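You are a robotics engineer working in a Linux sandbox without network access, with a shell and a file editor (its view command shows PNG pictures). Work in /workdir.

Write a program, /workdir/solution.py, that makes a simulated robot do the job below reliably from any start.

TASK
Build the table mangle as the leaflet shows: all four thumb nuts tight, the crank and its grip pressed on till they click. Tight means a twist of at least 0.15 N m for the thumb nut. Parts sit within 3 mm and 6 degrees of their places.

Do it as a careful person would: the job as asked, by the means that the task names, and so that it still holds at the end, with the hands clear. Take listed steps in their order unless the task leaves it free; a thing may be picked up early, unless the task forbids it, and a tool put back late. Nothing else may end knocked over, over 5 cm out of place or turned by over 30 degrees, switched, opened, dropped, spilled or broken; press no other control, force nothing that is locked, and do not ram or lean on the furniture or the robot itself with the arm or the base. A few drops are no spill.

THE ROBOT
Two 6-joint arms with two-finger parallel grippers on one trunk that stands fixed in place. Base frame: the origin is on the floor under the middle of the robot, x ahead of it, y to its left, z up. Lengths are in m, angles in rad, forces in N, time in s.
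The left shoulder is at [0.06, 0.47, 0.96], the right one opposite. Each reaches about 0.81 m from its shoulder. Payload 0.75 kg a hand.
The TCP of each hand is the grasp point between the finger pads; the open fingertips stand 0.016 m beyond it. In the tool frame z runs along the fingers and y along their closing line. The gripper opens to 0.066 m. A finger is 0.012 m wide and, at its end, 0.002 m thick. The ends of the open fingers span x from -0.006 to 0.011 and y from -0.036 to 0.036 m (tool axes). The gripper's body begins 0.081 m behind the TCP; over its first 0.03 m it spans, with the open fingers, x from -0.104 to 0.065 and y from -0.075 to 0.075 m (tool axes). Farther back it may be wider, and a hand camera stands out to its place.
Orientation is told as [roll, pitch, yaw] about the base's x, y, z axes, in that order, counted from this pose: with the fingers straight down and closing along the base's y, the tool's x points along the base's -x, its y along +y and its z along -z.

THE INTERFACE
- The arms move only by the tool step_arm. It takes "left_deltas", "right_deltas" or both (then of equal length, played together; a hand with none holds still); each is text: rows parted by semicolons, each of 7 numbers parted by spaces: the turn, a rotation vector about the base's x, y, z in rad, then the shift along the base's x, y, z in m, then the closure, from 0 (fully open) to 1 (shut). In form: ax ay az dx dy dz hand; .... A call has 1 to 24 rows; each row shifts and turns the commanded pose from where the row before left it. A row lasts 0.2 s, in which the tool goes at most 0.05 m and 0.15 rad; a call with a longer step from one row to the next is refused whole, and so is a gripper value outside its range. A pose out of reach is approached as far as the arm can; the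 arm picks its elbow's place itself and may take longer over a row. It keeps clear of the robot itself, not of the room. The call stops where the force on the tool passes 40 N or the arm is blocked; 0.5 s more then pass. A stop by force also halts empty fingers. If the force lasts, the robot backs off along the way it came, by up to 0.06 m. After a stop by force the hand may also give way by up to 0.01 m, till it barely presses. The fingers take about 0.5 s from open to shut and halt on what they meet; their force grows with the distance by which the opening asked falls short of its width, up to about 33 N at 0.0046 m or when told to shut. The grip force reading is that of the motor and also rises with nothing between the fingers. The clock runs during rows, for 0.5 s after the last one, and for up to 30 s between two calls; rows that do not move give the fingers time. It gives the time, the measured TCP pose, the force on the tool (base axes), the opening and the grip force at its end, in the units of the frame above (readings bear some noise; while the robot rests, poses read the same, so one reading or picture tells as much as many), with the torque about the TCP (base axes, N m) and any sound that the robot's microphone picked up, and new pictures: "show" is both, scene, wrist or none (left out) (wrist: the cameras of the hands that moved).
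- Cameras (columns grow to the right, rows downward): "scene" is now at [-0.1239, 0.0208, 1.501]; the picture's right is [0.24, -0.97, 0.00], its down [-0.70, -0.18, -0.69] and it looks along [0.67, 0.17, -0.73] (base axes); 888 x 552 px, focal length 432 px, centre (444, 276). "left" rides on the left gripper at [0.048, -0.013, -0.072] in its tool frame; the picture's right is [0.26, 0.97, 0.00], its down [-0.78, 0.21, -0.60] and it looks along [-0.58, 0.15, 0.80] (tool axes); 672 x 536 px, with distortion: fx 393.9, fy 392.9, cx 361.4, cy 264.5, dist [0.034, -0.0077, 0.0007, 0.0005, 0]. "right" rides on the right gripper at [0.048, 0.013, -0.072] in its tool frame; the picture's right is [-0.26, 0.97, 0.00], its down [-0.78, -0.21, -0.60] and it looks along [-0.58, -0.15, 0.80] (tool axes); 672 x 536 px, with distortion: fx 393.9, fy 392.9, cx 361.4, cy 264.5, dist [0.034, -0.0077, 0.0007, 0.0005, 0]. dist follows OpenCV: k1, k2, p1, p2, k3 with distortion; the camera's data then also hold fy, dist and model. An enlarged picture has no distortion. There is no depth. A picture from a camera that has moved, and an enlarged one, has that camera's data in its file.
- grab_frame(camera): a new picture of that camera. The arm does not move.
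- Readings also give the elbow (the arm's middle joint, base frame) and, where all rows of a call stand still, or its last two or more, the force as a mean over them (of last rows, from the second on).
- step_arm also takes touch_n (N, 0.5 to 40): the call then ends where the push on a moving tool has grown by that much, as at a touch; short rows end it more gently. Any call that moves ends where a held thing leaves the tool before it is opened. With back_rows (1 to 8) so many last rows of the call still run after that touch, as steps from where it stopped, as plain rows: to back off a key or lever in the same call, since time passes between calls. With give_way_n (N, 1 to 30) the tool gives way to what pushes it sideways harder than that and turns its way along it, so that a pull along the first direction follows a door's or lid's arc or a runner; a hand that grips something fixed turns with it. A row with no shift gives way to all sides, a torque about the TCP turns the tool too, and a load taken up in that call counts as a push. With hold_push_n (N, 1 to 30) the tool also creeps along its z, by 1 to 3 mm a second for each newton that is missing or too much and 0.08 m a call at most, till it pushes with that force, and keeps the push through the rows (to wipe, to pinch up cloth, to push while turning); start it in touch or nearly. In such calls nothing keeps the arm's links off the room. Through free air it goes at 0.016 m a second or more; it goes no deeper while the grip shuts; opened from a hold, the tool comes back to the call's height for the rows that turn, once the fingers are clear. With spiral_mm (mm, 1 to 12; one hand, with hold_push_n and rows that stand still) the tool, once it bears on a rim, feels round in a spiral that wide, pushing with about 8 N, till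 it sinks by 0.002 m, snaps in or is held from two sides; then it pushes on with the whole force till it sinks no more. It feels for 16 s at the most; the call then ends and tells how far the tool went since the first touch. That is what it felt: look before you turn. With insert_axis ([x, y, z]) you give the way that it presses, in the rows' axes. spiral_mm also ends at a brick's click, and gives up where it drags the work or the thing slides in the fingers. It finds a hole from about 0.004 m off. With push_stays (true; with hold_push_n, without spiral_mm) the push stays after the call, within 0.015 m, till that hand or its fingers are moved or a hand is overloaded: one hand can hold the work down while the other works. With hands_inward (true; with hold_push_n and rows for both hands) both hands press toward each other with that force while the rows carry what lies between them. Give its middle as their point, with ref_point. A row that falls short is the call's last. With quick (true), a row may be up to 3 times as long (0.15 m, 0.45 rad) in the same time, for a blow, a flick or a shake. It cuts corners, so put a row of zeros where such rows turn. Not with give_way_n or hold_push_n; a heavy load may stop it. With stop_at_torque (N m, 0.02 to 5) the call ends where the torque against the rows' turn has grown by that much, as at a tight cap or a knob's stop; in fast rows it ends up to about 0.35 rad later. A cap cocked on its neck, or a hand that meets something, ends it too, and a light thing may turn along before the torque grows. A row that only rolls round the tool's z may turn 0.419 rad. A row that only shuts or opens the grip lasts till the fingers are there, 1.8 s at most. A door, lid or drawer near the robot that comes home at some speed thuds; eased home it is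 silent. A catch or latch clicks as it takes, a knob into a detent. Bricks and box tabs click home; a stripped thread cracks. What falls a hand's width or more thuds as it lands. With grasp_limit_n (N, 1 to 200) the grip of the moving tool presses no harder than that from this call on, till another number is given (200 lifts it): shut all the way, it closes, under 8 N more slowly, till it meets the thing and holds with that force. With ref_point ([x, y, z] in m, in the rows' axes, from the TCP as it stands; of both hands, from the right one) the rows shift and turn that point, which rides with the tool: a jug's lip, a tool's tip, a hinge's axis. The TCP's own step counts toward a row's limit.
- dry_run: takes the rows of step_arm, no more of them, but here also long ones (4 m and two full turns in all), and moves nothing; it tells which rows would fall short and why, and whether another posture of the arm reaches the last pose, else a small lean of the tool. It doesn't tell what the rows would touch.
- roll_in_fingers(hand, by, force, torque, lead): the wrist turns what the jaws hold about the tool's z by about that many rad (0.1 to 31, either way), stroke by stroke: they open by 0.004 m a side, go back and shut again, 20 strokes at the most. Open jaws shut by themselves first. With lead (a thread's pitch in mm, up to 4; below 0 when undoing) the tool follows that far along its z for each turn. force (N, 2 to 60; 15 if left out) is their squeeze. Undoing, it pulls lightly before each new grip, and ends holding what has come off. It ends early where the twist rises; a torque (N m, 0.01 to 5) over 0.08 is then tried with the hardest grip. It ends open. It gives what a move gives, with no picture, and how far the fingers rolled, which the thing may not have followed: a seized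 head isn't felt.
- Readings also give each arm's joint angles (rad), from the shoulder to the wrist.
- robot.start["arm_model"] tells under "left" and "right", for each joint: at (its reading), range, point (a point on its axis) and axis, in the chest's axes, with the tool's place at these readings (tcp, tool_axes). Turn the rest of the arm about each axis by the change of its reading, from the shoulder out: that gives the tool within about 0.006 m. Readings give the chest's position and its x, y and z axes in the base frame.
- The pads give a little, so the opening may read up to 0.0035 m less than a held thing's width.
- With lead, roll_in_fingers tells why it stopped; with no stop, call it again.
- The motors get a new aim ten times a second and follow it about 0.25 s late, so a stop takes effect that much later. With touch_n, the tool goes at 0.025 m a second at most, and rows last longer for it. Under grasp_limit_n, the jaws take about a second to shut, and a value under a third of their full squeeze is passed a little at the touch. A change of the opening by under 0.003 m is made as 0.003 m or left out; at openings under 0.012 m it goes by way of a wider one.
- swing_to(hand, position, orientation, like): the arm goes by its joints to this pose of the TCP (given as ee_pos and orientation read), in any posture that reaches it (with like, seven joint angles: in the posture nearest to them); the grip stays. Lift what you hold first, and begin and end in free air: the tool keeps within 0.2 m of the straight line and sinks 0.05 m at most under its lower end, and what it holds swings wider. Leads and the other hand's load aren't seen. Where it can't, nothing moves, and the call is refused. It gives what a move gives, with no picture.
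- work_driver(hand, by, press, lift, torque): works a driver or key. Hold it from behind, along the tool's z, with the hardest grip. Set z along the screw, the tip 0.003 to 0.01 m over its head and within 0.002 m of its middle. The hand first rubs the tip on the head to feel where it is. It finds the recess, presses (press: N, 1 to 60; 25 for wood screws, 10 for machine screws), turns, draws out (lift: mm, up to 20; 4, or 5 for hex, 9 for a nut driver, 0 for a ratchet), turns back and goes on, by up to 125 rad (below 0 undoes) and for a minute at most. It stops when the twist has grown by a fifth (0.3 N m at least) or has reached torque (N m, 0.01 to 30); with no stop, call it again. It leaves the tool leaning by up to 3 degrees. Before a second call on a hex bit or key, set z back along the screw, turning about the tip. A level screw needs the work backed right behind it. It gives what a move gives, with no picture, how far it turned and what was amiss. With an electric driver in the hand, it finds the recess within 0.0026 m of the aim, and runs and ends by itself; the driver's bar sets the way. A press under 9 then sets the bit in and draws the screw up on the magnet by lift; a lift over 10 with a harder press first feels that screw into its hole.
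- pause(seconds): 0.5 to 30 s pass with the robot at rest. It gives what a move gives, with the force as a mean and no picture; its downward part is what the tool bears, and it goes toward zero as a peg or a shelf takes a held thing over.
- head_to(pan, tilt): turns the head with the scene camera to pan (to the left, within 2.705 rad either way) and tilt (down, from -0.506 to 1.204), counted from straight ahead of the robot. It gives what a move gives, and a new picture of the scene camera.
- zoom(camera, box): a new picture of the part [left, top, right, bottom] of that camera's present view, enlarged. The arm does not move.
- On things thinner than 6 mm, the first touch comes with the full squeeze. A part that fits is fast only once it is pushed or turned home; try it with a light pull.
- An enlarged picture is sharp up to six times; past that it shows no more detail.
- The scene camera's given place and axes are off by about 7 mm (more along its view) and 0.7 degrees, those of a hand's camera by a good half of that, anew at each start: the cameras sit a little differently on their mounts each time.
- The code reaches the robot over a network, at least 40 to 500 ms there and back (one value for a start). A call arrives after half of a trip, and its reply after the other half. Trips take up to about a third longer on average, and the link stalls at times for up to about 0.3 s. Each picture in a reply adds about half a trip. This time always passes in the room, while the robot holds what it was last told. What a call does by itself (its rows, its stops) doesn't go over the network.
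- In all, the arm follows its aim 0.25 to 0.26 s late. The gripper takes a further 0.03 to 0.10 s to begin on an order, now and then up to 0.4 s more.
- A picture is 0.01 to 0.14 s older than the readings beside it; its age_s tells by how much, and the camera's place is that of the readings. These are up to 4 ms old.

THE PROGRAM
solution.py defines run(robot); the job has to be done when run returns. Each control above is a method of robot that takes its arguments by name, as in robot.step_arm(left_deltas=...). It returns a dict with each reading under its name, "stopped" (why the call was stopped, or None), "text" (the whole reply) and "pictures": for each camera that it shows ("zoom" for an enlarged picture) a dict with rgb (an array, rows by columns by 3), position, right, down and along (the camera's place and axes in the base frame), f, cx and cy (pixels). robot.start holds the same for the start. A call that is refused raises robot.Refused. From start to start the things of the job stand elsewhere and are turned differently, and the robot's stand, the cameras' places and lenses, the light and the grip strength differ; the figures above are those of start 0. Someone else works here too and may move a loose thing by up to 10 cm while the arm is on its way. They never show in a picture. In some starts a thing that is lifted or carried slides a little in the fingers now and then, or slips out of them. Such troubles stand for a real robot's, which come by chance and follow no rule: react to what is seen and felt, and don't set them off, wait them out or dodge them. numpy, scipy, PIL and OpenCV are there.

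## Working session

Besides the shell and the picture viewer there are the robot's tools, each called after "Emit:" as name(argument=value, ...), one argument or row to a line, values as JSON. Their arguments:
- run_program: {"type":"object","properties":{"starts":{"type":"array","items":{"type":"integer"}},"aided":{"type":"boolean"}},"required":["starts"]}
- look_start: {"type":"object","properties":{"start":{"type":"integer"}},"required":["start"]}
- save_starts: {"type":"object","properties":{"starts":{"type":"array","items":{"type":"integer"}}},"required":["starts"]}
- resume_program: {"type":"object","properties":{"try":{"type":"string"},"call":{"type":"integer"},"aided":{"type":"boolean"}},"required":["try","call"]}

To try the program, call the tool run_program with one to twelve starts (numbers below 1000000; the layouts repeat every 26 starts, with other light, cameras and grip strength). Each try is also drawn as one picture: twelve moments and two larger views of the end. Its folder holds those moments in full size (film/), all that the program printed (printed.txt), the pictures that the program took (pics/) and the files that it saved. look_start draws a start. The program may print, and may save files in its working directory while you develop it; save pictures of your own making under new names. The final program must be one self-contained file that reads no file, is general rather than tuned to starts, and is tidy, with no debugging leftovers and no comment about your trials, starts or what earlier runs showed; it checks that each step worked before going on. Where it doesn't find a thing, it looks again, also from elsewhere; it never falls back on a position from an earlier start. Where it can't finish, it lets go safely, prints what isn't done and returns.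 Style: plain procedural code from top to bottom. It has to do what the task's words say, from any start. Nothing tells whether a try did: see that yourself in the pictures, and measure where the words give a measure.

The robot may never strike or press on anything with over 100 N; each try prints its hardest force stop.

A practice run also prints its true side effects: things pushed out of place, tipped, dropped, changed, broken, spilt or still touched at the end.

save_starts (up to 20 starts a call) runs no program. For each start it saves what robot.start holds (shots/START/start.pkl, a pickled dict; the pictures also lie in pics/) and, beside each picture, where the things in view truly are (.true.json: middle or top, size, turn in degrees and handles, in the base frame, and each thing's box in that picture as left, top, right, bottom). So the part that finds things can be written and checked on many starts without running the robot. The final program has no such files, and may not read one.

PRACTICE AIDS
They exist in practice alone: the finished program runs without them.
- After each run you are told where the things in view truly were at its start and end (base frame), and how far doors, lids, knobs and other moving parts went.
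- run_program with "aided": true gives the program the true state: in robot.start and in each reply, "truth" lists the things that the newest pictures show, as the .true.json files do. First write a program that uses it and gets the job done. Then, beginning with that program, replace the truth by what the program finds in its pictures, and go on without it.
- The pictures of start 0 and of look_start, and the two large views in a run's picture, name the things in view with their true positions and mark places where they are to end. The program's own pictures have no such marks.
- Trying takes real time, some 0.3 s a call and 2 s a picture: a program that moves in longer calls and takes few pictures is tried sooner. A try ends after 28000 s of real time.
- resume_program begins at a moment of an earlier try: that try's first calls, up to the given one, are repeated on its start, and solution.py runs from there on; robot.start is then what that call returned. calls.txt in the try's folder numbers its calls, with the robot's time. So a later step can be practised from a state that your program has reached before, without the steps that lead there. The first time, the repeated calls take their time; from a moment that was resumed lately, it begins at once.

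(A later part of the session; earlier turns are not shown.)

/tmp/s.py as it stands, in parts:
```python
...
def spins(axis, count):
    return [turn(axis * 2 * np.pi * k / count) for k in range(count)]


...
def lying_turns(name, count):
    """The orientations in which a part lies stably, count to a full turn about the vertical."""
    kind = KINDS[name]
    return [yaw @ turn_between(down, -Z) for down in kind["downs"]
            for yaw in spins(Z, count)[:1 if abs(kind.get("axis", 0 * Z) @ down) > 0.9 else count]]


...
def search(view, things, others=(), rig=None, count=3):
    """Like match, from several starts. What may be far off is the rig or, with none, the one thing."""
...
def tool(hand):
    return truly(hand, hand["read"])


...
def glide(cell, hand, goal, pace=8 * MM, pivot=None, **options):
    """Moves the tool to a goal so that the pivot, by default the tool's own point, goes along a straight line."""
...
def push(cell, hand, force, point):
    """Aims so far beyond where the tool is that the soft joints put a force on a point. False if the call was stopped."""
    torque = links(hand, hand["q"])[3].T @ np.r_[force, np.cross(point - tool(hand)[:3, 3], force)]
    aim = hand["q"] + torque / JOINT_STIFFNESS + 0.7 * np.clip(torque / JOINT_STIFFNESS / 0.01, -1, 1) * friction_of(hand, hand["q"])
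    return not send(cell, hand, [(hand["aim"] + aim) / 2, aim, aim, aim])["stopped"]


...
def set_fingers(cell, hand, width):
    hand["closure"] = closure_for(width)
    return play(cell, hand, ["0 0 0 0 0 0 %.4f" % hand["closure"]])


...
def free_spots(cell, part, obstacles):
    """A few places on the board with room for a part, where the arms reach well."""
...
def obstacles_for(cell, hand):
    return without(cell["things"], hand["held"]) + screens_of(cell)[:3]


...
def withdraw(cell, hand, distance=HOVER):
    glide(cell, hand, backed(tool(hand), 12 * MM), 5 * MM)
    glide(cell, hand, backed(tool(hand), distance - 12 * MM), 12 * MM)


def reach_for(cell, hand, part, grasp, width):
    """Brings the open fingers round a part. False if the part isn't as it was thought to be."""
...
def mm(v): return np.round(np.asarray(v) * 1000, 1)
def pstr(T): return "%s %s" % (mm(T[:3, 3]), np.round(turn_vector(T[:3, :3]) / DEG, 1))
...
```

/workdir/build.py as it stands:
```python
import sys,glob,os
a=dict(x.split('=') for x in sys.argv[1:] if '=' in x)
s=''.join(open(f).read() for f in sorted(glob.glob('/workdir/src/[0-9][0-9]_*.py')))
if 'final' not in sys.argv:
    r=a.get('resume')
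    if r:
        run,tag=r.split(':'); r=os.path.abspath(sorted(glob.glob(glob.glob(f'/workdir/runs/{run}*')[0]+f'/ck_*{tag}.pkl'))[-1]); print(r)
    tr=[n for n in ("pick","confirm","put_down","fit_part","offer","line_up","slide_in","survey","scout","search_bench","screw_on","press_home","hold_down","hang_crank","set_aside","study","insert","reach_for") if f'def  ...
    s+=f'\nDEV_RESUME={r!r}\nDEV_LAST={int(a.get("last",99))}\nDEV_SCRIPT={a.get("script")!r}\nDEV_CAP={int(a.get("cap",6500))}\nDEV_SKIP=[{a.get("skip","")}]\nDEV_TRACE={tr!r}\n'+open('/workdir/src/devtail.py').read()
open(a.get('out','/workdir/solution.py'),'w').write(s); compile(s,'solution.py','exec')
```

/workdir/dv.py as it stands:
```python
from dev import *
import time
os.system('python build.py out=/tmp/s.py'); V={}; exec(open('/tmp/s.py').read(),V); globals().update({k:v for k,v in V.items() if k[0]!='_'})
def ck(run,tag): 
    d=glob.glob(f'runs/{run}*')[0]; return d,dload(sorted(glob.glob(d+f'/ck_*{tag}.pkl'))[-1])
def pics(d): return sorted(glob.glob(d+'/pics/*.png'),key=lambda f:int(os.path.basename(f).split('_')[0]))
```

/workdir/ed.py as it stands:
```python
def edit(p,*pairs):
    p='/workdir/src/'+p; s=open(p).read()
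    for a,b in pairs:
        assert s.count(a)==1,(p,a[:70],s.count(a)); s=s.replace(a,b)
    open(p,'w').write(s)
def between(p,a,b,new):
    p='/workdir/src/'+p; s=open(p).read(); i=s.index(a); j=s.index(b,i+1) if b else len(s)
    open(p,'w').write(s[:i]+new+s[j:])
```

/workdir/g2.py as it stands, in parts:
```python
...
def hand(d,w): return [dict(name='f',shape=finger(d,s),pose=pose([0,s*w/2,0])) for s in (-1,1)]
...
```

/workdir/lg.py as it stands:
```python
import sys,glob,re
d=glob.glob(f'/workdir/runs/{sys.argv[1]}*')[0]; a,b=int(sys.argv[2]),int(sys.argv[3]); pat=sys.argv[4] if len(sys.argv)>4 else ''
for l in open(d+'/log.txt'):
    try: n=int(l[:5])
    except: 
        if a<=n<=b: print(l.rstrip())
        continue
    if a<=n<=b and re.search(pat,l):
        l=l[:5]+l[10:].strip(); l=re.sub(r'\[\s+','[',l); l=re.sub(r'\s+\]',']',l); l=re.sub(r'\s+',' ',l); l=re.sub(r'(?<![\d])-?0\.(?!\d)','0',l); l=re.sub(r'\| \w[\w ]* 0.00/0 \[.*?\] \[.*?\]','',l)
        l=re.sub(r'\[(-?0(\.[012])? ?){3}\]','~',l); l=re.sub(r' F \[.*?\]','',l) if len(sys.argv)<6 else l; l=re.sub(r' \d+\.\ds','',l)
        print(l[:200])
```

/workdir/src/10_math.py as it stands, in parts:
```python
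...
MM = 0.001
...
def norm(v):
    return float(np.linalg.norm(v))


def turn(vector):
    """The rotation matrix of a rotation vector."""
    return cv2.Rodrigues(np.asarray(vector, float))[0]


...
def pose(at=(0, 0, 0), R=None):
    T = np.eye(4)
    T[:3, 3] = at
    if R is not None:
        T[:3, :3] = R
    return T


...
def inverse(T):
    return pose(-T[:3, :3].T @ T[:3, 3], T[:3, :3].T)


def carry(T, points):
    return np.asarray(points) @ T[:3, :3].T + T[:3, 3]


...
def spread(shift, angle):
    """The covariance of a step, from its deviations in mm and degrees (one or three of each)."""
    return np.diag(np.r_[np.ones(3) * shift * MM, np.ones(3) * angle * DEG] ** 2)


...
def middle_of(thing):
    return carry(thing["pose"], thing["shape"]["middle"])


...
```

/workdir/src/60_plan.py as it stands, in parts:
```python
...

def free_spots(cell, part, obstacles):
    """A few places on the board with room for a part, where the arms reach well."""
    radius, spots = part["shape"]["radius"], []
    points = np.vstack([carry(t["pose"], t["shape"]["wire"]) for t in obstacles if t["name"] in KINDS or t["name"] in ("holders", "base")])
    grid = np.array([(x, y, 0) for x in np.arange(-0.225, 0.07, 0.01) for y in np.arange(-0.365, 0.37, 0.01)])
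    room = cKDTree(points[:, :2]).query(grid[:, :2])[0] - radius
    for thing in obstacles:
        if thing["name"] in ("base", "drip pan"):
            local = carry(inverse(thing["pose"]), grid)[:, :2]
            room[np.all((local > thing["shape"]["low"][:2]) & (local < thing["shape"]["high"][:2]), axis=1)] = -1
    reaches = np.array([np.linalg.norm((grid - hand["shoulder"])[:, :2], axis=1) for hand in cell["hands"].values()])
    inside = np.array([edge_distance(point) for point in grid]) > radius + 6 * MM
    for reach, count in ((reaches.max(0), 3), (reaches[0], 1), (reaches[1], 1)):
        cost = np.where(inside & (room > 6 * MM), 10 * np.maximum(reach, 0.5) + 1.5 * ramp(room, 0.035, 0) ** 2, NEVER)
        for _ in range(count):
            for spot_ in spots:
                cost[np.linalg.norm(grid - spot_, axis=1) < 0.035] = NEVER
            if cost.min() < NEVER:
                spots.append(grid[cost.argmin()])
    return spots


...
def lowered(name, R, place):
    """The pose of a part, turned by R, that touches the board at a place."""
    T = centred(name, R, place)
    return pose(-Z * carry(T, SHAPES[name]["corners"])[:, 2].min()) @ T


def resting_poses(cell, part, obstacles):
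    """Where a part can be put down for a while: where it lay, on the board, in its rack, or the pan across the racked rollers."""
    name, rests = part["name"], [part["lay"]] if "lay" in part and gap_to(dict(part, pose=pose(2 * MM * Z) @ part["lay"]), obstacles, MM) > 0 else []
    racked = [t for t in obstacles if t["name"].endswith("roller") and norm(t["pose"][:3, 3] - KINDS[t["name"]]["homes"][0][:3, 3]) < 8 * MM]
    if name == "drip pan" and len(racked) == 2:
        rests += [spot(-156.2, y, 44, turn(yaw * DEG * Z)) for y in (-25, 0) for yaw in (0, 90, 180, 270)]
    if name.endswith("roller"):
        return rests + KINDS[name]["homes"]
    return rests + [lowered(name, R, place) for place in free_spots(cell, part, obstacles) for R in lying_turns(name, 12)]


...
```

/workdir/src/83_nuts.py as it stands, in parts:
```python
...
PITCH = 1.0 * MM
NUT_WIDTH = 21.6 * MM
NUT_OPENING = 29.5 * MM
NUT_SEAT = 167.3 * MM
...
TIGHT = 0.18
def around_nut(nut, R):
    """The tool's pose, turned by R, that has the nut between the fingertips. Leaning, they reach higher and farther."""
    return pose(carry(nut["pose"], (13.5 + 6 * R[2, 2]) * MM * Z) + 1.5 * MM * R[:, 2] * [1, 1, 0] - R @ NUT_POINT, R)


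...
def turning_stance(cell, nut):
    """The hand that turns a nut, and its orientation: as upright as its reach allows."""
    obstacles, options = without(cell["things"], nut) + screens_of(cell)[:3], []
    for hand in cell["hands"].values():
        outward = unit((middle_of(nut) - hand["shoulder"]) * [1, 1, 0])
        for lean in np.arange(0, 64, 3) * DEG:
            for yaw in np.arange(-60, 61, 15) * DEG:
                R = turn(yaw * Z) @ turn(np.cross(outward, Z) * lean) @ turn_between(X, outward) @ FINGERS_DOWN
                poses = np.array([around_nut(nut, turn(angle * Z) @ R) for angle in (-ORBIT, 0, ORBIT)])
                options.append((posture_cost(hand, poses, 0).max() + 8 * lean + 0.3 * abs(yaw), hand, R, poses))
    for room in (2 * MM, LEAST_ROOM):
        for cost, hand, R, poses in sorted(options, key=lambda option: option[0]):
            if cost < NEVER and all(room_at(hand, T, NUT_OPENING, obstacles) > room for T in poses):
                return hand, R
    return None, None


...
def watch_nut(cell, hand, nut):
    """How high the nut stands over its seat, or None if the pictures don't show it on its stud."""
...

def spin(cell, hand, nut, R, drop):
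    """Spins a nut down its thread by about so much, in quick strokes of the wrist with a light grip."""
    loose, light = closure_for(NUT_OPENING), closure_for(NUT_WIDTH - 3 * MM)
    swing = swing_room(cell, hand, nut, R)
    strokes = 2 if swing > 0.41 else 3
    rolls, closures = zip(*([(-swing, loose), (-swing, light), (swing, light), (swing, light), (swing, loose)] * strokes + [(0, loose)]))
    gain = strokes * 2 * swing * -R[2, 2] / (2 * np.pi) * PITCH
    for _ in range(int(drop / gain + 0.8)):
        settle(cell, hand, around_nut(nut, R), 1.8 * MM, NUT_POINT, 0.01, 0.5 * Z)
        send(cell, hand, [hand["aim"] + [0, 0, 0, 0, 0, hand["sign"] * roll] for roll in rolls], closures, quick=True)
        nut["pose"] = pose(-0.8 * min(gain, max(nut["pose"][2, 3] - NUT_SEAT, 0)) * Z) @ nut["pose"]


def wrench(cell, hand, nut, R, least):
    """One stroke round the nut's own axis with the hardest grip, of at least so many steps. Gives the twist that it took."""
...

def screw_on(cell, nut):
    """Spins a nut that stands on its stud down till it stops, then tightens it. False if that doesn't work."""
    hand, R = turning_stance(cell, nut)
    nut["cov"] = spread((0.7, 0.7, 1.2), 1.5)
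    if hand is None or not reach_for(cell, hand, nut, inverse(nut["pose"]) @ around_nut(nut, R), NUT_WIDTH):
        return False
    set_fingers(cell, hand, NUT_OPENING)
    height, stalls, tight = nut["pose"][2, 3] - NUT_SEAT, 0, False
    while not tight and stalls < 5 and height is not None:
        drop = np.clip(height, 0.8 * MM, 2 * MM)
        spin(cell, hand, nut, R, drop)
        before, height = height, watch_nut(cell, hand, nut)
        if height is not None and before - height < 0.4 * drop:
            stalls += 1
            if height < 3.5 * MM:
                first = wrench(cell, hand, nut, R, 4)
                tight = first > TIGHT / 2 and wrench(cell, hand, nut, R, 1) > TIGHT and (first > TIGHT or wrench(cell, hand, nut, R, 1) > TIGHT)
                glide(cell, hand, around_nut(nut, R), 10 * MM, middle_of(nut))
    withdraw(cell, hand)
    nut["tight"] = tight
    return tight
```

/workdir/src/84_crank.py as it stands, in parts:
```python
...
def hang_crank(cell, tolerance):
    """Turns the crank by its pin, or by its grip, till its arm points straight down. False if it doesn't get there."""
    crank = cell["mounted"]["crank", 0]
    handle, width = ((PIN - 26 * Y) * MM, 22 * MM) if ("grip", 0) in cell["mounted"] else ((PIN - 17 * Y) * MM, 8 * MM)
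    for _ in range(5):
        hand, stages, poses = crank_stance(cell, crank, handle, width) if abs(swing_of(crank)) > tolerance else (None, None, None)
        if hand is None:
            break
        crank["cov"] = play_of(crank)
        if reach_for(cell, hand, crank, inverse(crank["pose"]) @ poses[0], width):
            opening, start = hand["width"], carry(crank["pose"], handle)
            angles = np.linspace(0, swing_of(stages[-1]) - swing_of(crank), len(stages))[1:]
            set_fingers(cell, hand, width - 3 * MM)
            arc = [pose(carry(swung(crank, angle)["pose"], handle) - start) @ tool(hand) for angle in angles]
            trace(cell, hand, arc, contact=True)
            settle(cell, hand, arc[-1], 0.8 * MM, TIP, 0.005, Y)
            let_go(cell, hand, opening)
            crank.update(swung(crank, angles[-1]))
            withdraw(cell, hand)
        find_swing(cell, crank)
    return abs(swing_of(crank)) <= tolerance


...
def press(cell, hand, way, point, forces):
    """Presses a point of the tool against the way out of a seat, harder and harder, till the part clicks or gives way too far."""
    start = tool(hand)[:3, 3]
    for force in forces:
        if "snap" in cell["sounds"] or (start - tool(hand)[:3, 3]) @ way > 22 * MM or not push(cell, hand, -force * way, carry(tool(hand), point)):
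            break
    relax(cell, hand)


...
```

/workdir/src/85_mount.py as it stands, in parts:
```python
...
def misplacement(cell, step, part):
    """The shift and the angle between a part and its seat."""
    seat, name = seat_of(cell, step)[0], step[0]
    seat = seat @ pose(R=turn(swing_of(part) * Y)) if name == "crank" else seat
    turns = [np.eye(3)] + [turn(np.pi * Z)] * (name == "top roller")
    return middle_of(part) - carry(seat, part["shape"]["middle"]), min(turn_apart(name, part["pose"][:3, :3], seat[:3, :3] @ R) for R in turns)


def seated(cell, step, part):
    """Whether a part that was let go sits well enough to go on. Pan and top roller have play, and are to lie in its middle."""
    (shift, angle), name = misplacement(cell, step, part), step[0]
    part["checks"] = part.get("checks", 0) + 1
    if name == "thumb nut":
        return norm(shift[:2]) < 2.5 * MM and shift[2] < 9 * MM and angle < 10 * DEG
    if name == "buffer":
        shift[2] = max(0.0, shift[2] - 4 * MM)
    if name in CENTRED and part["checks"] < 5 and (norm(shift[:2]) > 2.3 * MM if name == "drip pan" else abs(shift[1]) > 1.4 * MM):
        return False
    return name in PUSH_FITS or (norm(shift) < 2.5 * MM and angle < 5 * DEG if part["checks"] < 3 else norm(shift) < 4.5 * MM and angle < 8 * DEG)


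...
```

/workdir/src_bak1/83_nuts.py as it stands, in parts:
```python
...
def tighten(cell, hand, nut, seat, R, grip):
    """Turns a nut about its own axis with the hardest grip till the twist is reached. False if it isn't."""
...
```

```bash
cd /workdir && for r in runs/0{27,28,29,31}_*; do python - $r <<'E'
import sys,re
try: L=open(sys.argv[1]+'/log.txt').read().split('\n')
except: sys.exit()
cur=None
for l in L:
    m=re.search(r"stance \('(\w+)', (\d+)\)",l)
    if m: cur=[sys.argv[1][5:],l.split()[0],m[1][0]+m[2]]
    if cur is None: continue
    m=re.search(r"watch (\S+)",l)
    if m: cur.append(m[1])
    m=re.search(r"wrench (\d\S+)",l)
    if m: cur.append('w'+m[1][1:])
    if 'screw_on =' in l: print(*cur,l.split()[-1],l.split()[0]); cur=None
E
done; python lg.py 031_start156 1264 1337 "orbit|wrench|watch|fingers|settle" F | cut -c1-130 | head -60
```

```text
028_start4 1045 l24 6.2 5.4 4.8 3.9 3.0 2.3 1.5 0.6 0.5 w.13 0.3 0.7 w.20 0.3 0.5 w.23 w.25 True 1233
028_start4 1273 l0 5.1 3.9 2.9 1.5 -0.3 -1.4 w.16 -1.5 -1.5 w.22 w.37 True 1372
028_start4 1406 l15 6.6 5.6 4.6 3.4 2.2 1.0 1.1 w.15 1.0 1.0 w.23 w.25 True 1515
028_start4 1575 l0 7.0 5.9 4.9 3.8 2.7 1.8 1.6 1.4 1.5 1.5 w.21 w.32 True 1666
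029_start105 863 l18 4.7 2.5 0.4 0.4 w.27 w.32 True 925
029_start105 957 l0 4.5 2.7 0.9 -0.0 -0.0 w.40 w.32 True 1018
029_start105 1057 l9 5.4 4.0 2.4 1.3 1.2 w.40 w.38 True 1130
029_start105 1159 l0 4.7 3.0 1.2 0.6 0.6 w.41 w.41 True 1217
031_start156 925 l51 4.9 4.3 3.8 3.2 w.13 w.20 w.12 2.5 w.11 w.13 1.9 w.00 False 1117
031_start156 1117 l51 1.6 w.12 w.00 1.3 w.14 w.24 w.07 0.7 0.5 w.25 w.07 0.3 w.18 w.18 w.16 0.1 w.00 False 1337
031_start156 1400 l24 4.0 2.5 0.8 0.4 -0.0 -0.3 w.30 w.19 True 1478
031_start156 1532 l36 4.5 2.8 0.7 0.1 0.1 w.20 w.22 True 1621
031_start156 1705 l12 4.3 2.5 1.1 -0.0 0.1 w.32 w.27 True 1769
031_start174 662 l27 5.3 4.1 2.7 1.2 0.6 0.6 w.27 w.28 True 752
031_start174 790 l0 4.2 2.7 1.1 -0.0 -0.2 w.24 w.24 True 848
031_start174 895 l18 4.6 2.6 0.6 0.5 w.20 w.31 True 956
031_start174 987 l0 4.1 2.5 0.8 -0.0 -0.0 w.29 w.23 True 1045
031_start181 643 l9 4.6 2.7 1.1 0.2 0.3 w.29 w.29 True 700
031_start181 729 l0 3.8 2.5 0.6 -0.4 -0.1 w.35 w.27 True 786
031_start181 816 l0 4.5 3.1 1.4 0.4 0.5 w.29 w.40 True 874
031_start181 931 l0 4.5 3.1 1.3 0.5 0.5 w.37 w.38 True 986
1264 fingers 29.5 -> 29.6 0.0
1264 wrench 0.25
1268 settle [-0.9 -3.4 2.7 -0.1 0 0] -> 0.5 in 3
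1269 fingers 0.0 -> 20.8 32.9
1270 orbit tw 0.08 w 20.8 [12. -10. 2.]
1271 orbit tw -0.07 w 20.8 [11. -7. 1.]
1272 orbit tw 0.09 w 20.8 [-15. 9. -5.]
1273 orbit tw 0.01 w 20.8 [6. -2. 0]
1275 fingers 29.5 -> 29.8 0.1
1275 wrench 0.07
1277 settle [1.2 3.3 -2.2 0.1 0 0.1] -> 1.3 in 1
1280 settle [-0.6 0.1 -2.6 -0.2 0.2 0.1] -> 1.3 in 2
1281 settle [0.5 -0.1 0.8 0 0.1 0] -> 1.0 in 0
1282 settle [0.3 -0.6 1.1 -0.1 0.1 0.1] -> 1.3 in 0
1284 settle [-0.1 -1.2 1.6 -0.1 0.1 0] -> 0.9 in 1
1286 settle [-2.3 0.2 -1.3 0 0.3 0.1] -> 1.1 in 1
1288 watch 0.3 in tool [8.5 1.4 17.1]
1291 settle [0 0.4 4.1 0 0 0] -> 1.2 in 2
1292 fingers 0.0 -> 20.6 33.0
1293 orbit tw 0.04 w 20.6 [8. -6. 1.]
1294 orbit tw 0.07 w 20.6 [-5. 4. 0]
1295 orbit tw 0.16 w 20.6 [-12. 7. -4.]
1296 orbit tw -0.01 w 20.6 [8. -4. 0]
1298 fingers 29.5 -> 29.6 0.0
1298 wrench 0.18
1299 settle [0 0.8 -0.9 0 0 0] -> 1.2 in 0
1300 fingers 0.0 -> 20.6 32.8
1301 orbit tw 0.12 w 20.6 [12. -11. 2.]
1302 orbit tw 0.01 w 20.6 [12. -9. 3.]
1303 orbit tw 0.16 w 20.6 [1. -1. 0]
1305 fingers 29.5 -> 29.8 0.0
1305 wrench 0.18
1306 settle [0.3 0.6 -1. 0 0 0] -> 1.2 in 0
1307 fingers 0.0 -> 20.6 33.4
1308 orbit tw 0.04 w 20.6 [14. -12. 3.]
1309 orbit tw 0.15 w 20.6 [6. -3. 1.]
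1310 orbit tw 0.10 w 20.5 [-9. 6. -2.]
1311 orbit tw 0.06 w 20.5 [15. -7. 2.]
1313 fingers 29.5 -> 29.4 0.1
1313 wrench 0.16
1314 settle [-0.8 -0.3 0.8 0 0.1 0] -> 1.2 in 0
1315 settle [0.3 1. 0 -0.1 0 0.1] -> 1.0 in 0
1316 settle [-0.7 -0.4 -0.5 -0.1 0.1 0.1] -> 0.9 in 0
1317 settle [-1. 0.3 -1.4 0 0.1 0.1] -> 1.8 in 0
1318 settle [-0.6 0.1 -1.3 0 0.1 0.1] -> 1.4 in 0
1320 settle [-0.1 0.9 -2.4 0 0.1 0.1] -> 1.1 in 1
1322 watch 0.1 in tool [5.9 1. 17.9]
1327 settle [0.2 0.1 2.5 0 -0.1 0] -> 0.4 in 4
1328 fingers 0.0 -> 20.6 33.1
1329 orbit tw -0.00 w 20.6 [-7. 6. 0]
1330 orbit tw -0.06 w 20.6 [4. -3. 0]
1331 orbit tw -0.04 w 20.6 [-10. 5. -4.]
1332 orbit tw 0.00 w 20.6 [-4. 2. -1.]
1334 fingers 29.5 -> 29.6 0.1
1334 wrench 0.00
```

```bash
cd /workdir && grep -h "orbit tw" runs/031_start181/log.txt runs/031_start174/log.txt | awk '{print $7}' | sort | uniq -c; python lg.py 031_start170 100 9999 "plan|ASIDE|PUT_DOWN|STOP|slide_to|fit_part" | cut -c1-140 | tail -22; cat > w54.py <<'E'
from dv import *
d,s=ck('031_start170','end'); cell=s['cell']; hand=[h for h in cell['hands'].values() if h['held']][0]; part=hand['held']; print(part['name'],pstr(part['pose']),pstr(tool(hand)),pstr(hand['grasp']))
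obstacles=obstacles_for(cell,hand); print([mm(p) for p in free_spots(cell,part,obstacles)])
E
python w54.py
```

```text
      1 19.9
      8 20.0
     18 20.2
      1 20.4
     16 20.7
      4 20.9
      5 21.0
 131 STOPPED step_arm stopped in row 3 (left hand): the force on the tool passed its limit at 40 N (the readings are from after the stop); t
 185 slide_to 13.0 False [7.8 -3.9 25.2]
 220 STOPPED step_arm stopped in row 4 (left hand): the force on the tool passed its limit at 40 N (the readings are from after the stop); t
 260 slide_to 13.0 False [-5.1 5.5 22.2]
 261 fit_part = False
 261 plan frame [-5.2 -90.1 38.1] [-0.2 -0.5 -0.4] left cost 0.8 n1 w16 z@pick [-2. 0 -10.] z@stop [2. 0 -10.] goal
 298 slide_to 13.0 False [1.3 -0.9 25.4]
 331 slide_to 13.0 False [-0.3 -3.7 17.7]
 333 fit_part = False
 333 plan frame [-0.6 -100.7 50.9] [0.7 3. 179.4] left cost 0.3 n1 w16 z@pick [5. 0 -9.] z@stop [5. 0 -9.] goal
 362 slide_to 13.0 False [0.1 -6.6 13.1]
 394 slide_to 13.0 False [2.3 -1.8 24.6]
 396 fit_part = False
 396 SET_ASIDE
 396 plan frame [1.1 -96.4 46.5] [2. -0.1 179.5] left cost 0.5 n1 w16 z@pick [7. 0 -7.] z@stop [7. 0 -7.] goal
 456 slide_to 13.0 False [-0.4 -1.5 26.3]
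 502 STOPPED step_arm stopped in row 7 (left hand): the force on the tool passed its limit at 40 N (the readings are from after the stop); t
 518 slide_to 13.0 False [7.1 -1.3 43.]
 520 fit_part = False
 520 plan frame [12.4 -95.5 56.6] [3.9 -1.7 -179.3] None
 520 SET_ASIDE
 520 plan frame [12.4 -95.5 56.6] [3.9 -1.7 -179.3] None
frame [ 12.4 -95.5  56.6] [   3.9   -1.7 -179.3] [ 19.6 -93.7 149.6] [135.1   1.5 118.8] [-93.2   0.5   4.7] [ 0.3 99.9 -0.3]
[]
```

```bash
cd /workdir && python - <<'E'
from ed import *
edit('60_plan.py',('''def free_spots(cell, part, obstacles):
    """A few places on the board with room for a part, where the arms reach well."""
    radius, spots = part["shape"]["radius"], []
''','''def free_spots(cell, part, obstacles):
    """A few places on the board with room for a part, where the arms reach well. A frame needs room only for its foot."""
    radius, spots = 0.04 if part["name"] == "frame" else part["shape"]["radius"], []
'''),
('''    return rests + [lowered(name, R, place) for place in free_spots(cell, part, obstacles) for R in lying_turns(name, 12)]''',
'''    turns = spins(Z, 12) if name == "frame" else lying_turns(name, 12)
    return rests + [lowered(name, R, place) for place in free_spots(cell, part, obstacles) for R in turns]'''))
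edit('85_mount.py',('''    turns = [np.eye(3)] + [turn(np.pi * Z)] * (name == "top roller")
    return middle_of(part) - carry(seat, part["shape"]["middle"]), min(''','''    turns = [np.eye(3)] + [turn(np.pi * Z)] * (name == "top roller")
    shift = middle_of(part) - carry(seat, part["shape"]["middle"])
    shift[2] -= np.clip(shift[2], 0, 4 * MM) * (name == "buffer")
    return shift, min('''),
('''    """The shift and the angle between a part and its seat."""''','''    """The shift and the angle between a part and its seat. A buffer may stand a little high till the bar presses it down."""'''),
('''    if name == "buffer":
        shift[2] = max(0.0, shift[2] - 4 * MM)
''',''))
edit('84_crank.py',('''    start = tool(hand)[:3, 3]
    for force in forces:
        if "snap" in cell["sounds"] or (start - tool(hand)[:3, 3]) @ way > 22 * MM or not push(cell, hand, -force * way, carry(tool(hand), point)):
            break
''','''    start = carry(tool(hand), point)
    for force in forces:
        back = start - carry(tool(hand), point)
        aside = back - way * (back @ way)
        steadying = aside * min(1.2 / MM, 0.3 * force / (norm(aside) + 1e-9))
        if "snap" in cell["sounds"] or back @ way > 22 * MM or not push(cell, hand, steadying - force * way, start - back):
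            break
'''))
edit('83_nuts.py',('+ 1.5 * MM * R[:, 2] * [1, 1, 0]','+ 2.5 * MM * R[:, 2] * [1, 1, 0]'),('+ 8 * lean + 0.3','+ 16 * lean + 0.3'),
('''def spin(cell, hand, nut, R, drop):
    """Spins a nut down its thread by about so much, in quick strokes of the wrist with a light grip."""''',
'''def spin(cell, hand, nut, R, drop, follows):
    """Spins a nut down its thread by about so much, in quick strokes of the wrist with a light grip, of which it follows a share."""'''),
('''    gain = strokes * 2 * swing * -R[2, 2] / (2 * np.pi) * PITCH''','''    gain = follows * strokes * 2 * swing * -R[2, 2] / (2 * np.pi) * PITCH'''),
('pose(-0.8 * min(gain,','pose(-0.9 * min(gain,'))
between('83_nuts.py','def screw_on','    withdraw(cell, hand)\n    nut["tight"]','''def tighten(cell, hand, nut, R):
    """Wrenches a nut that spins no farther. A leaning hand feels the twist poorly, so it gives more strokes."""
    twists = [wrench(cell, hand, nut, R, 4) for _ in range(1 + int(6 * (1 + R[2, 2])))]
    while max(twists) > TIGHT / 2 and len(twists) < 5 and sum(twist > TIGHT for twist in twists) < 2:
        twists.append(wrench(cell, hand, nut, R, 1))
    glide(cell, hand, around_nut(nut, R), 10 * MM, middle_of(nut))
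    return sum(twist > TIGHT for twist in twists) >= 2


def screw_on(cell, nut):
    """Spins a nut that stands on its stud down till it stops, then tightens it. False if that doesn't work."""
    hand, R = turning_stance(cell, nut)
    nut["cov"] = spread((0.7, 0.7, 1.2), 1.5)
    if hand is None or not reach_for(cell, hand, nut, inverse(nut["pose"]) @ around_nut(nut, R), NUT_WIDTH):
        return False
    set_fingers(cell, hand, NUT_OPENING)
    height, follows, stalls, tight = nut["pose"][2, 3] - NUT_SEAT, 0.9, 0, False
    while not tight and stalls < 5 and height is not None:
        drop = np.clip(height, 0.9 * MM, 2 * MM)
        spin(cell, hand, nut, R, drop, follows)
        before, height = height, watch_nut(cell, hand, nut)
        if height is not None and height > 2 * MM:
            follows = np.clip(follows * (0.3 + 0.7 * (before - height) / drop), 0.3, 1)
        if height is not None and before - height < 0.35 * drop:
            stalls += 1
            tight = height < (2 + 0.4 * stalls) * MM and tighten(cell, hand, nut, R)
''')
E
sed -n '/^def tighten/,$p' src/83_nuts.py | tail -12; cat ed.py
```

```text
    while not tight and stalls < 5 and height is not None:
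        drop = np.clip(height, 0.9 * MM, 2 * MM)
        spin(cell, hand, nut, R, drop, follows)
        before, height = height, watch_nut(cell, hand, nut)
        if height is not None and height > 2 * MM:
            follows = np.clip(follows * (0.3 + 0.7 * (before - height) / drop), 0.3, 1)
        if height is not None and before - height < 0.35 * drop:
            stalls += 1
            tight = height < (2 + 0.4 * stalls) * MM and tighten(cell, hand, nut, R)
    withdraw(cell, hand)
    nut["tight"] = tight
    return tight
def edit(p,*pairs):
    p='/workdir/src/'+p; s=open(p).read()
    for a,b in pairs:
        assert s.count(a)==1,(p,a[:70],s.count(a)); s=s.replace(a,b)
    open(p,'w').write(s)
def between(p,a,b,new):
    p='/workdir/src/'+p; s=open(p).read(); i=s.index(a); j=s.index(b,i+1) if b else len(s)
    open(p,'w').write(s[:i]+new+s[j:])
```

```bash
cd /workdir && ls && wc -l src/*.py && python chk.py | grep -v "unused local\|undefined top"
```

```text
an1.py
an10.py
an11.py
an12.py
an2.py
an3.py
an4.py
an5.py
an6.py
an7.py
an8.py
an9.py
ba.pkl
ba.py
build.py
cal1.pkl
cal1.py
chk.py
dev.py
dv.py
e1.py
e2.py
e3.py
e4.py
e5.py
ed.py
g1.py
g2.py
g3.py
lay.py
lay2.py
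lg.py
lk.py
mkscenes.py
models_par.py
mont.py
mv.py
obs6.pkl
ov.py
ov1.py
ov2.py
pics
reg.pkl
runs
scenes.pkl
shots
solution.py
src
src_bak1
src_bak2
st.py
start0
t1.py
t2.py
t3.py
t9.py
tri.py
w1.py
w10.py
w11.py
w12.py
w13.py
w14.py
w15.py
w16.py
w17.py
w18.py
w19.py
w2.py
w20.py
w21.py
w22.py
w23.py
w24.py
w25.py
w26.py
w27.py
w28.py
w29.py
w3.py
w30.py
w31.py
w32.py
w33.py
w34.py
w35.py
w36.py
w37.py
w38.py
w39.py
w4.py
w40.py
w41.py
w42.py
w43.py
w44.py
w45.py
w46.py
w47.py
w48.py
w49.py
w5.py
w50.py
w51.py
w52.py
w53.py
w54.py
w6.py
w7.py
w8.py
w9.py
w9p.py
x1.py
x2.py
x3.py
   212 src/10_math.py
    94 src/20_models.py
    81 src/25_parts.py
   298 src/30_vision.py
   207 src/40_find.py
   289 src/50_arm.py
   152 src/55_look.py
   272 src/60_plan.py
   166 src/70_survey.py
   161 src/80_handle.py
   117 src/83_nuts.py
   162 src/84_crank.py
   303 src/85_mount.py
    24 src/99_run.py
   117 src/devtail.py
    93 src/exp.py
    35 src/explib.py
    33 src/kin0.py
  2816 total
unused []
2539 lines
```

```bash
cd /workdir && cat build.py && cat src/99_run.py && cat src/83_nuts.py
```

```text
import sys,glob,os
a=dict(x.split('=') for x in sys.argv[1:] if '=' in x)
s=''.join(open(f).read() for f in sorted(glob.glob('/workdir/src/[0-9][0-9]_*.py')))
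if 'final' not in sys.argv:
    r=a.get('resume')
    if r:
        run,tag=r.split(':'); r=os.path.abspath(sorted(glob.glob(glob.glob(f'/workdir/runs/{run}*')[0]+f'/ck_*{tag}.pkl'))[-1]); print(r)
    tr=[n for n in ("pick","confirm","put_down","fit_part","offer","line_up","slide_in","survey","scout","search_bench","screw_on","press_home","hold_down","hang_crank","set_aside","study","insert","reach_for") if f'def {n}(' in s]
    s+=f'\nDEV_RESUME={r!r}\nDEV_LAST={int(a.get("last",99))}\nDEV_SCRIPT={a.get("script")!r}\nDEV_CAP={int(a.get("cap",6500))}\nDEV_SKIP=[{a.get("skip","")}]\nDEV_TRACE={tr!r}\n'+open('/workdir/src/devtail.py').read()
open(a.get('out','/workdir/solution.py'),'w').write(s); compile(s,'solution.py','exec')


def build(cell):
    """Goes through the leaflet's steps. Gives what is amiss at the end."""
    for index, step in enumerate(STEPS):
        if not do_step(cell, step):
            return ["the %s isn't mounted" % later[0] for later in STEPS[index:]]
    return finish(cell)


def run(robot):
    cell = set_up(robot)
    if cell is None:
        print("Not done: the bench wasn't found, so nothing is mounted.")
        return
    try:
        amiss = build(cell)
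    except robot.Refused as refusal:
        amiss = ["the robot refused a move (%s)" % refusal] + ["the %s isn't mounted" % step[0] for step in STEPS if step[:2] not in cell["mounted"]]
    for hand in cell["hands"].values():
        if hand["held"]:
            set_aside(cell, hand)
        park(cell, hand)
    print("Not done: %s." % "; ".join(amiss) if amiss else "The mangle is built.")


# ---------------------------------------------------------------- turning the thumb nuts

PITCH = 1.0 * MM
NUT_WIDTH = 21.6 * MM
NUT_OPENING = 29.5 * MM
NUT_SEAT = 167.3 * MM
NUT_POINT = np.array([2.8, 0, 16]) * MM
ORBIT = 0.3
ROLL_FRICTION = 0.05
TIGHT = 0.18


def around_nut(nut, R):
    """The tool's pose, turned by R, that has the nut between the fingertips. Leaning, they reach higher and farther."""
    return pose(carry(nut["pose"], (13.5 + 6 * R[2, 2]) * MM * Z) + 2.5 * MM * R[:, 2] * [1, 1, 0] - R @ NUT_POINT, R)


def orbit(cell, hand, nut, angle, sink=0.0):
    """Swings the tool clockwise round a nut's axis."""
    centre = middle_of(nut)
    return glide(cell, hand, pose(-sink * Z) @ about(centre, -angle * nut["pose"][:3, 2]) @ tool(hand), 6 * MM, centre, contact=True)


def turning_stance(cell, nut):
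    """The hand that turns a nut, and its orientation: as upright as its reach allows."""
    obstacles, options = without(cell["things"], nut) + screens_of(cell)[:3], []
    for hand in cell["hands"].values():
        outward = unit((middle_of(nut) - hand["shoulder"]) * [1, 1, 0])
        for lean in np.arange(0, 64, 3) * DEG:
            for yaw in np.arange(-60, 61, 15) * DEG:
                R = turn(yaw * Z) @ turn(np.cross(outward, Z) * lean) @ turn_between(X, outward) @ FINGERS_DOWN
                poses = np.array([around_nut(nut, turn(angle * Z) @ R) for angle in (-ORBIT, 0, ORBIT)])
                options.append((posture_cost(hand, poses, 0).max() + 16 * lean + 0.3 * abs(yaw), hand, R, poses))
    for room in (2 * MM, LEAST_ROOM):
        for cost, hand, R, poses in sorted(options, key=lambda option: option[0]):
            if cost < NEVER and all(room_at(hand, T, NUT_OPENING, obstacles) > room for T in poses):
                return hand, R
    return None, None


def swing_room(cell, hand, nut, R):
    """How far the wrist may roll each way with the fingertips staying on the nut's rim."""
    obstacles = without(obstacles_for(cell, hand), nut)
    for swing in np.arange(0.8, 0.25, -0.05):
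        poses = [around_nut(nut, R) @ pose(R=turn(share * swing * Z)) for share in (-1, -0.5, 0.5, 1)]
        if all(abs(T[2, 1]) < 0.22 and room_at(hand, T, NUT_OPENING, obstacles) > 1.5 * MM for T in poses):
            return swing
    return 0.25


def watch_nut(cell, hand, nut):
    """How high the nut stands over its seat, or None if the pictures don't show it on its stud."""
    for _ in range(2):
        nut["cov"] = spread((0.7, 0.7, 1.5), 1.5)
        if look(cell, hand, [nut]) and nut["score"] > 0.3:
            return nut["pose"][2, 3] - NUT_SEAT
    return None


def spin(cell, hand, nut, R, drop, follows):
    """Spins a nut down its thread by about so much, in quick strokes of the wrist with a light grip, of which it follows a share."""
    loose, light = closure_for(NUT_OPENING), closure_for(NUT_WIDTH - 3 * MM)
    swing = swing_room(cell, hand, nut, R)
    strokes = 2 if swing > 0.41 else 3
    rolls, closures = zip(*([(-swing, loose), (-swing, light), (swing, light), (swing, light), (swing, loose)] * strokes + [(0, loose)]))
    gain = follows * strokes * 2 * swing * -R[2, 2] / (2 * np.pi) * PITCH
    for _ in range(int(drop / gain + 0.8)):
        settle(cell, hand, around_nut(nut, R), 1.8 * MM, NUT_POINT, 0.01, 0.5 * Z)
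        send(cell, hand, [hand["aim"] + [0, 0, 0, 0, 0, hand["sign"] * roll] for roll in rolls], closures, quick=True)
        nut["pose"] = pose(-0.9 * min(gain, max(nut["pose"][2, 3] - NUT_SEAT, 0)) * Z) @ nut["pose"]


def wrench(cell, hand, nut, R, least):
    """One stroke round the nut's own axis with the hardest grip, of at least so many steps. Gives the twist that it took."""
    start, twist = around_nut(nut, turn(ORBIT * Z) @ R) @ pose(-0.8 * MM * X), 0.0
    glide(cell, hand, start, 10 * MM, middle_of(nut))
    settle(cell, hand, start, 1.4 * MM, NUT_POINT, 0.01, 0.5 * Z)
    set_fingers(cell, hand, 0.0)
    for count in range(4):
        if hand["width"] > NUT_WIDTH - 2.5 * MM and (count < least or twist < TIGHT):
            orbit(cell, hand, nut, ORBIT / 2)
            twist = max(twist, (-hand["wrench"][3:] @ hand["read"][:3, 2] - ROLL_FRICTION) / -R[2, 2])
    let_go(cell, hand, NUT_OPENING)
    return twist


def tighten(cell, hand, nut, R):
    """Wrenches a nut that spins no farther. A leaning hand feels the twist poorly, so it gives more strokes."""
    twists = [wrench(cell, hand, nut, R, 4) for _ in range(1 + int(6 * (1 + R[2, 2])))]
    while max(twists) > TIGHT / 2 and len(twists) < 5 and sum(twist > TIGHT for twist in twists) < 2:
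        twists.append(wrench(cell, hand, nut, R, 1))
    glide(cell, hand, around_nut(nut, R), 10 * MM, middle_of(nut))
    return sum(twist > TIGHT for twist in twists) >= 2


def screw_on(cell, nut):
    """Spins a nut that stands on its stud down till it stops, then tightens it. False if that doesn't work."""
    hand, R = turning_stance(cell, nut)
    nut["cov"] = spread((0.7, 0.7, 1.2), 1.5)
    if hand is None or not reach_for(cell, hand, nut, inverse(nut["pose"]) @ around_nut(nut, R), NUT_WIDTH):
        return False
    set_fingers(cell, hand, NUT_OPENING)
    height, follows, stalls, tight = nut["pose"][2, 3] - NUT_SEAT, 0.9, 0, False
    while not tight and stalls < 5 and height is not None:
        drop = np.clip(height, 0.9 * MM, 2 * MM)
        spin(cell, hand, nut, R, drop, follows)
        before, height = height, watch_nut(cell, hand, nut)
        if height is not None and height > 2 * MM:
            follows = np.clip(follows * (0.3 + 0.7 * (before - height) / drop), 0.3, 1)
        if height is not None and before - height < 0.35 * drop:
            stalls += 1
            tight = height < (2 + 0.4 * stalls) * MM and tighten(cell, hand, nut, R)
    withdraw(cell, hand)
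    nut["tight"] = tight
    return tight
```

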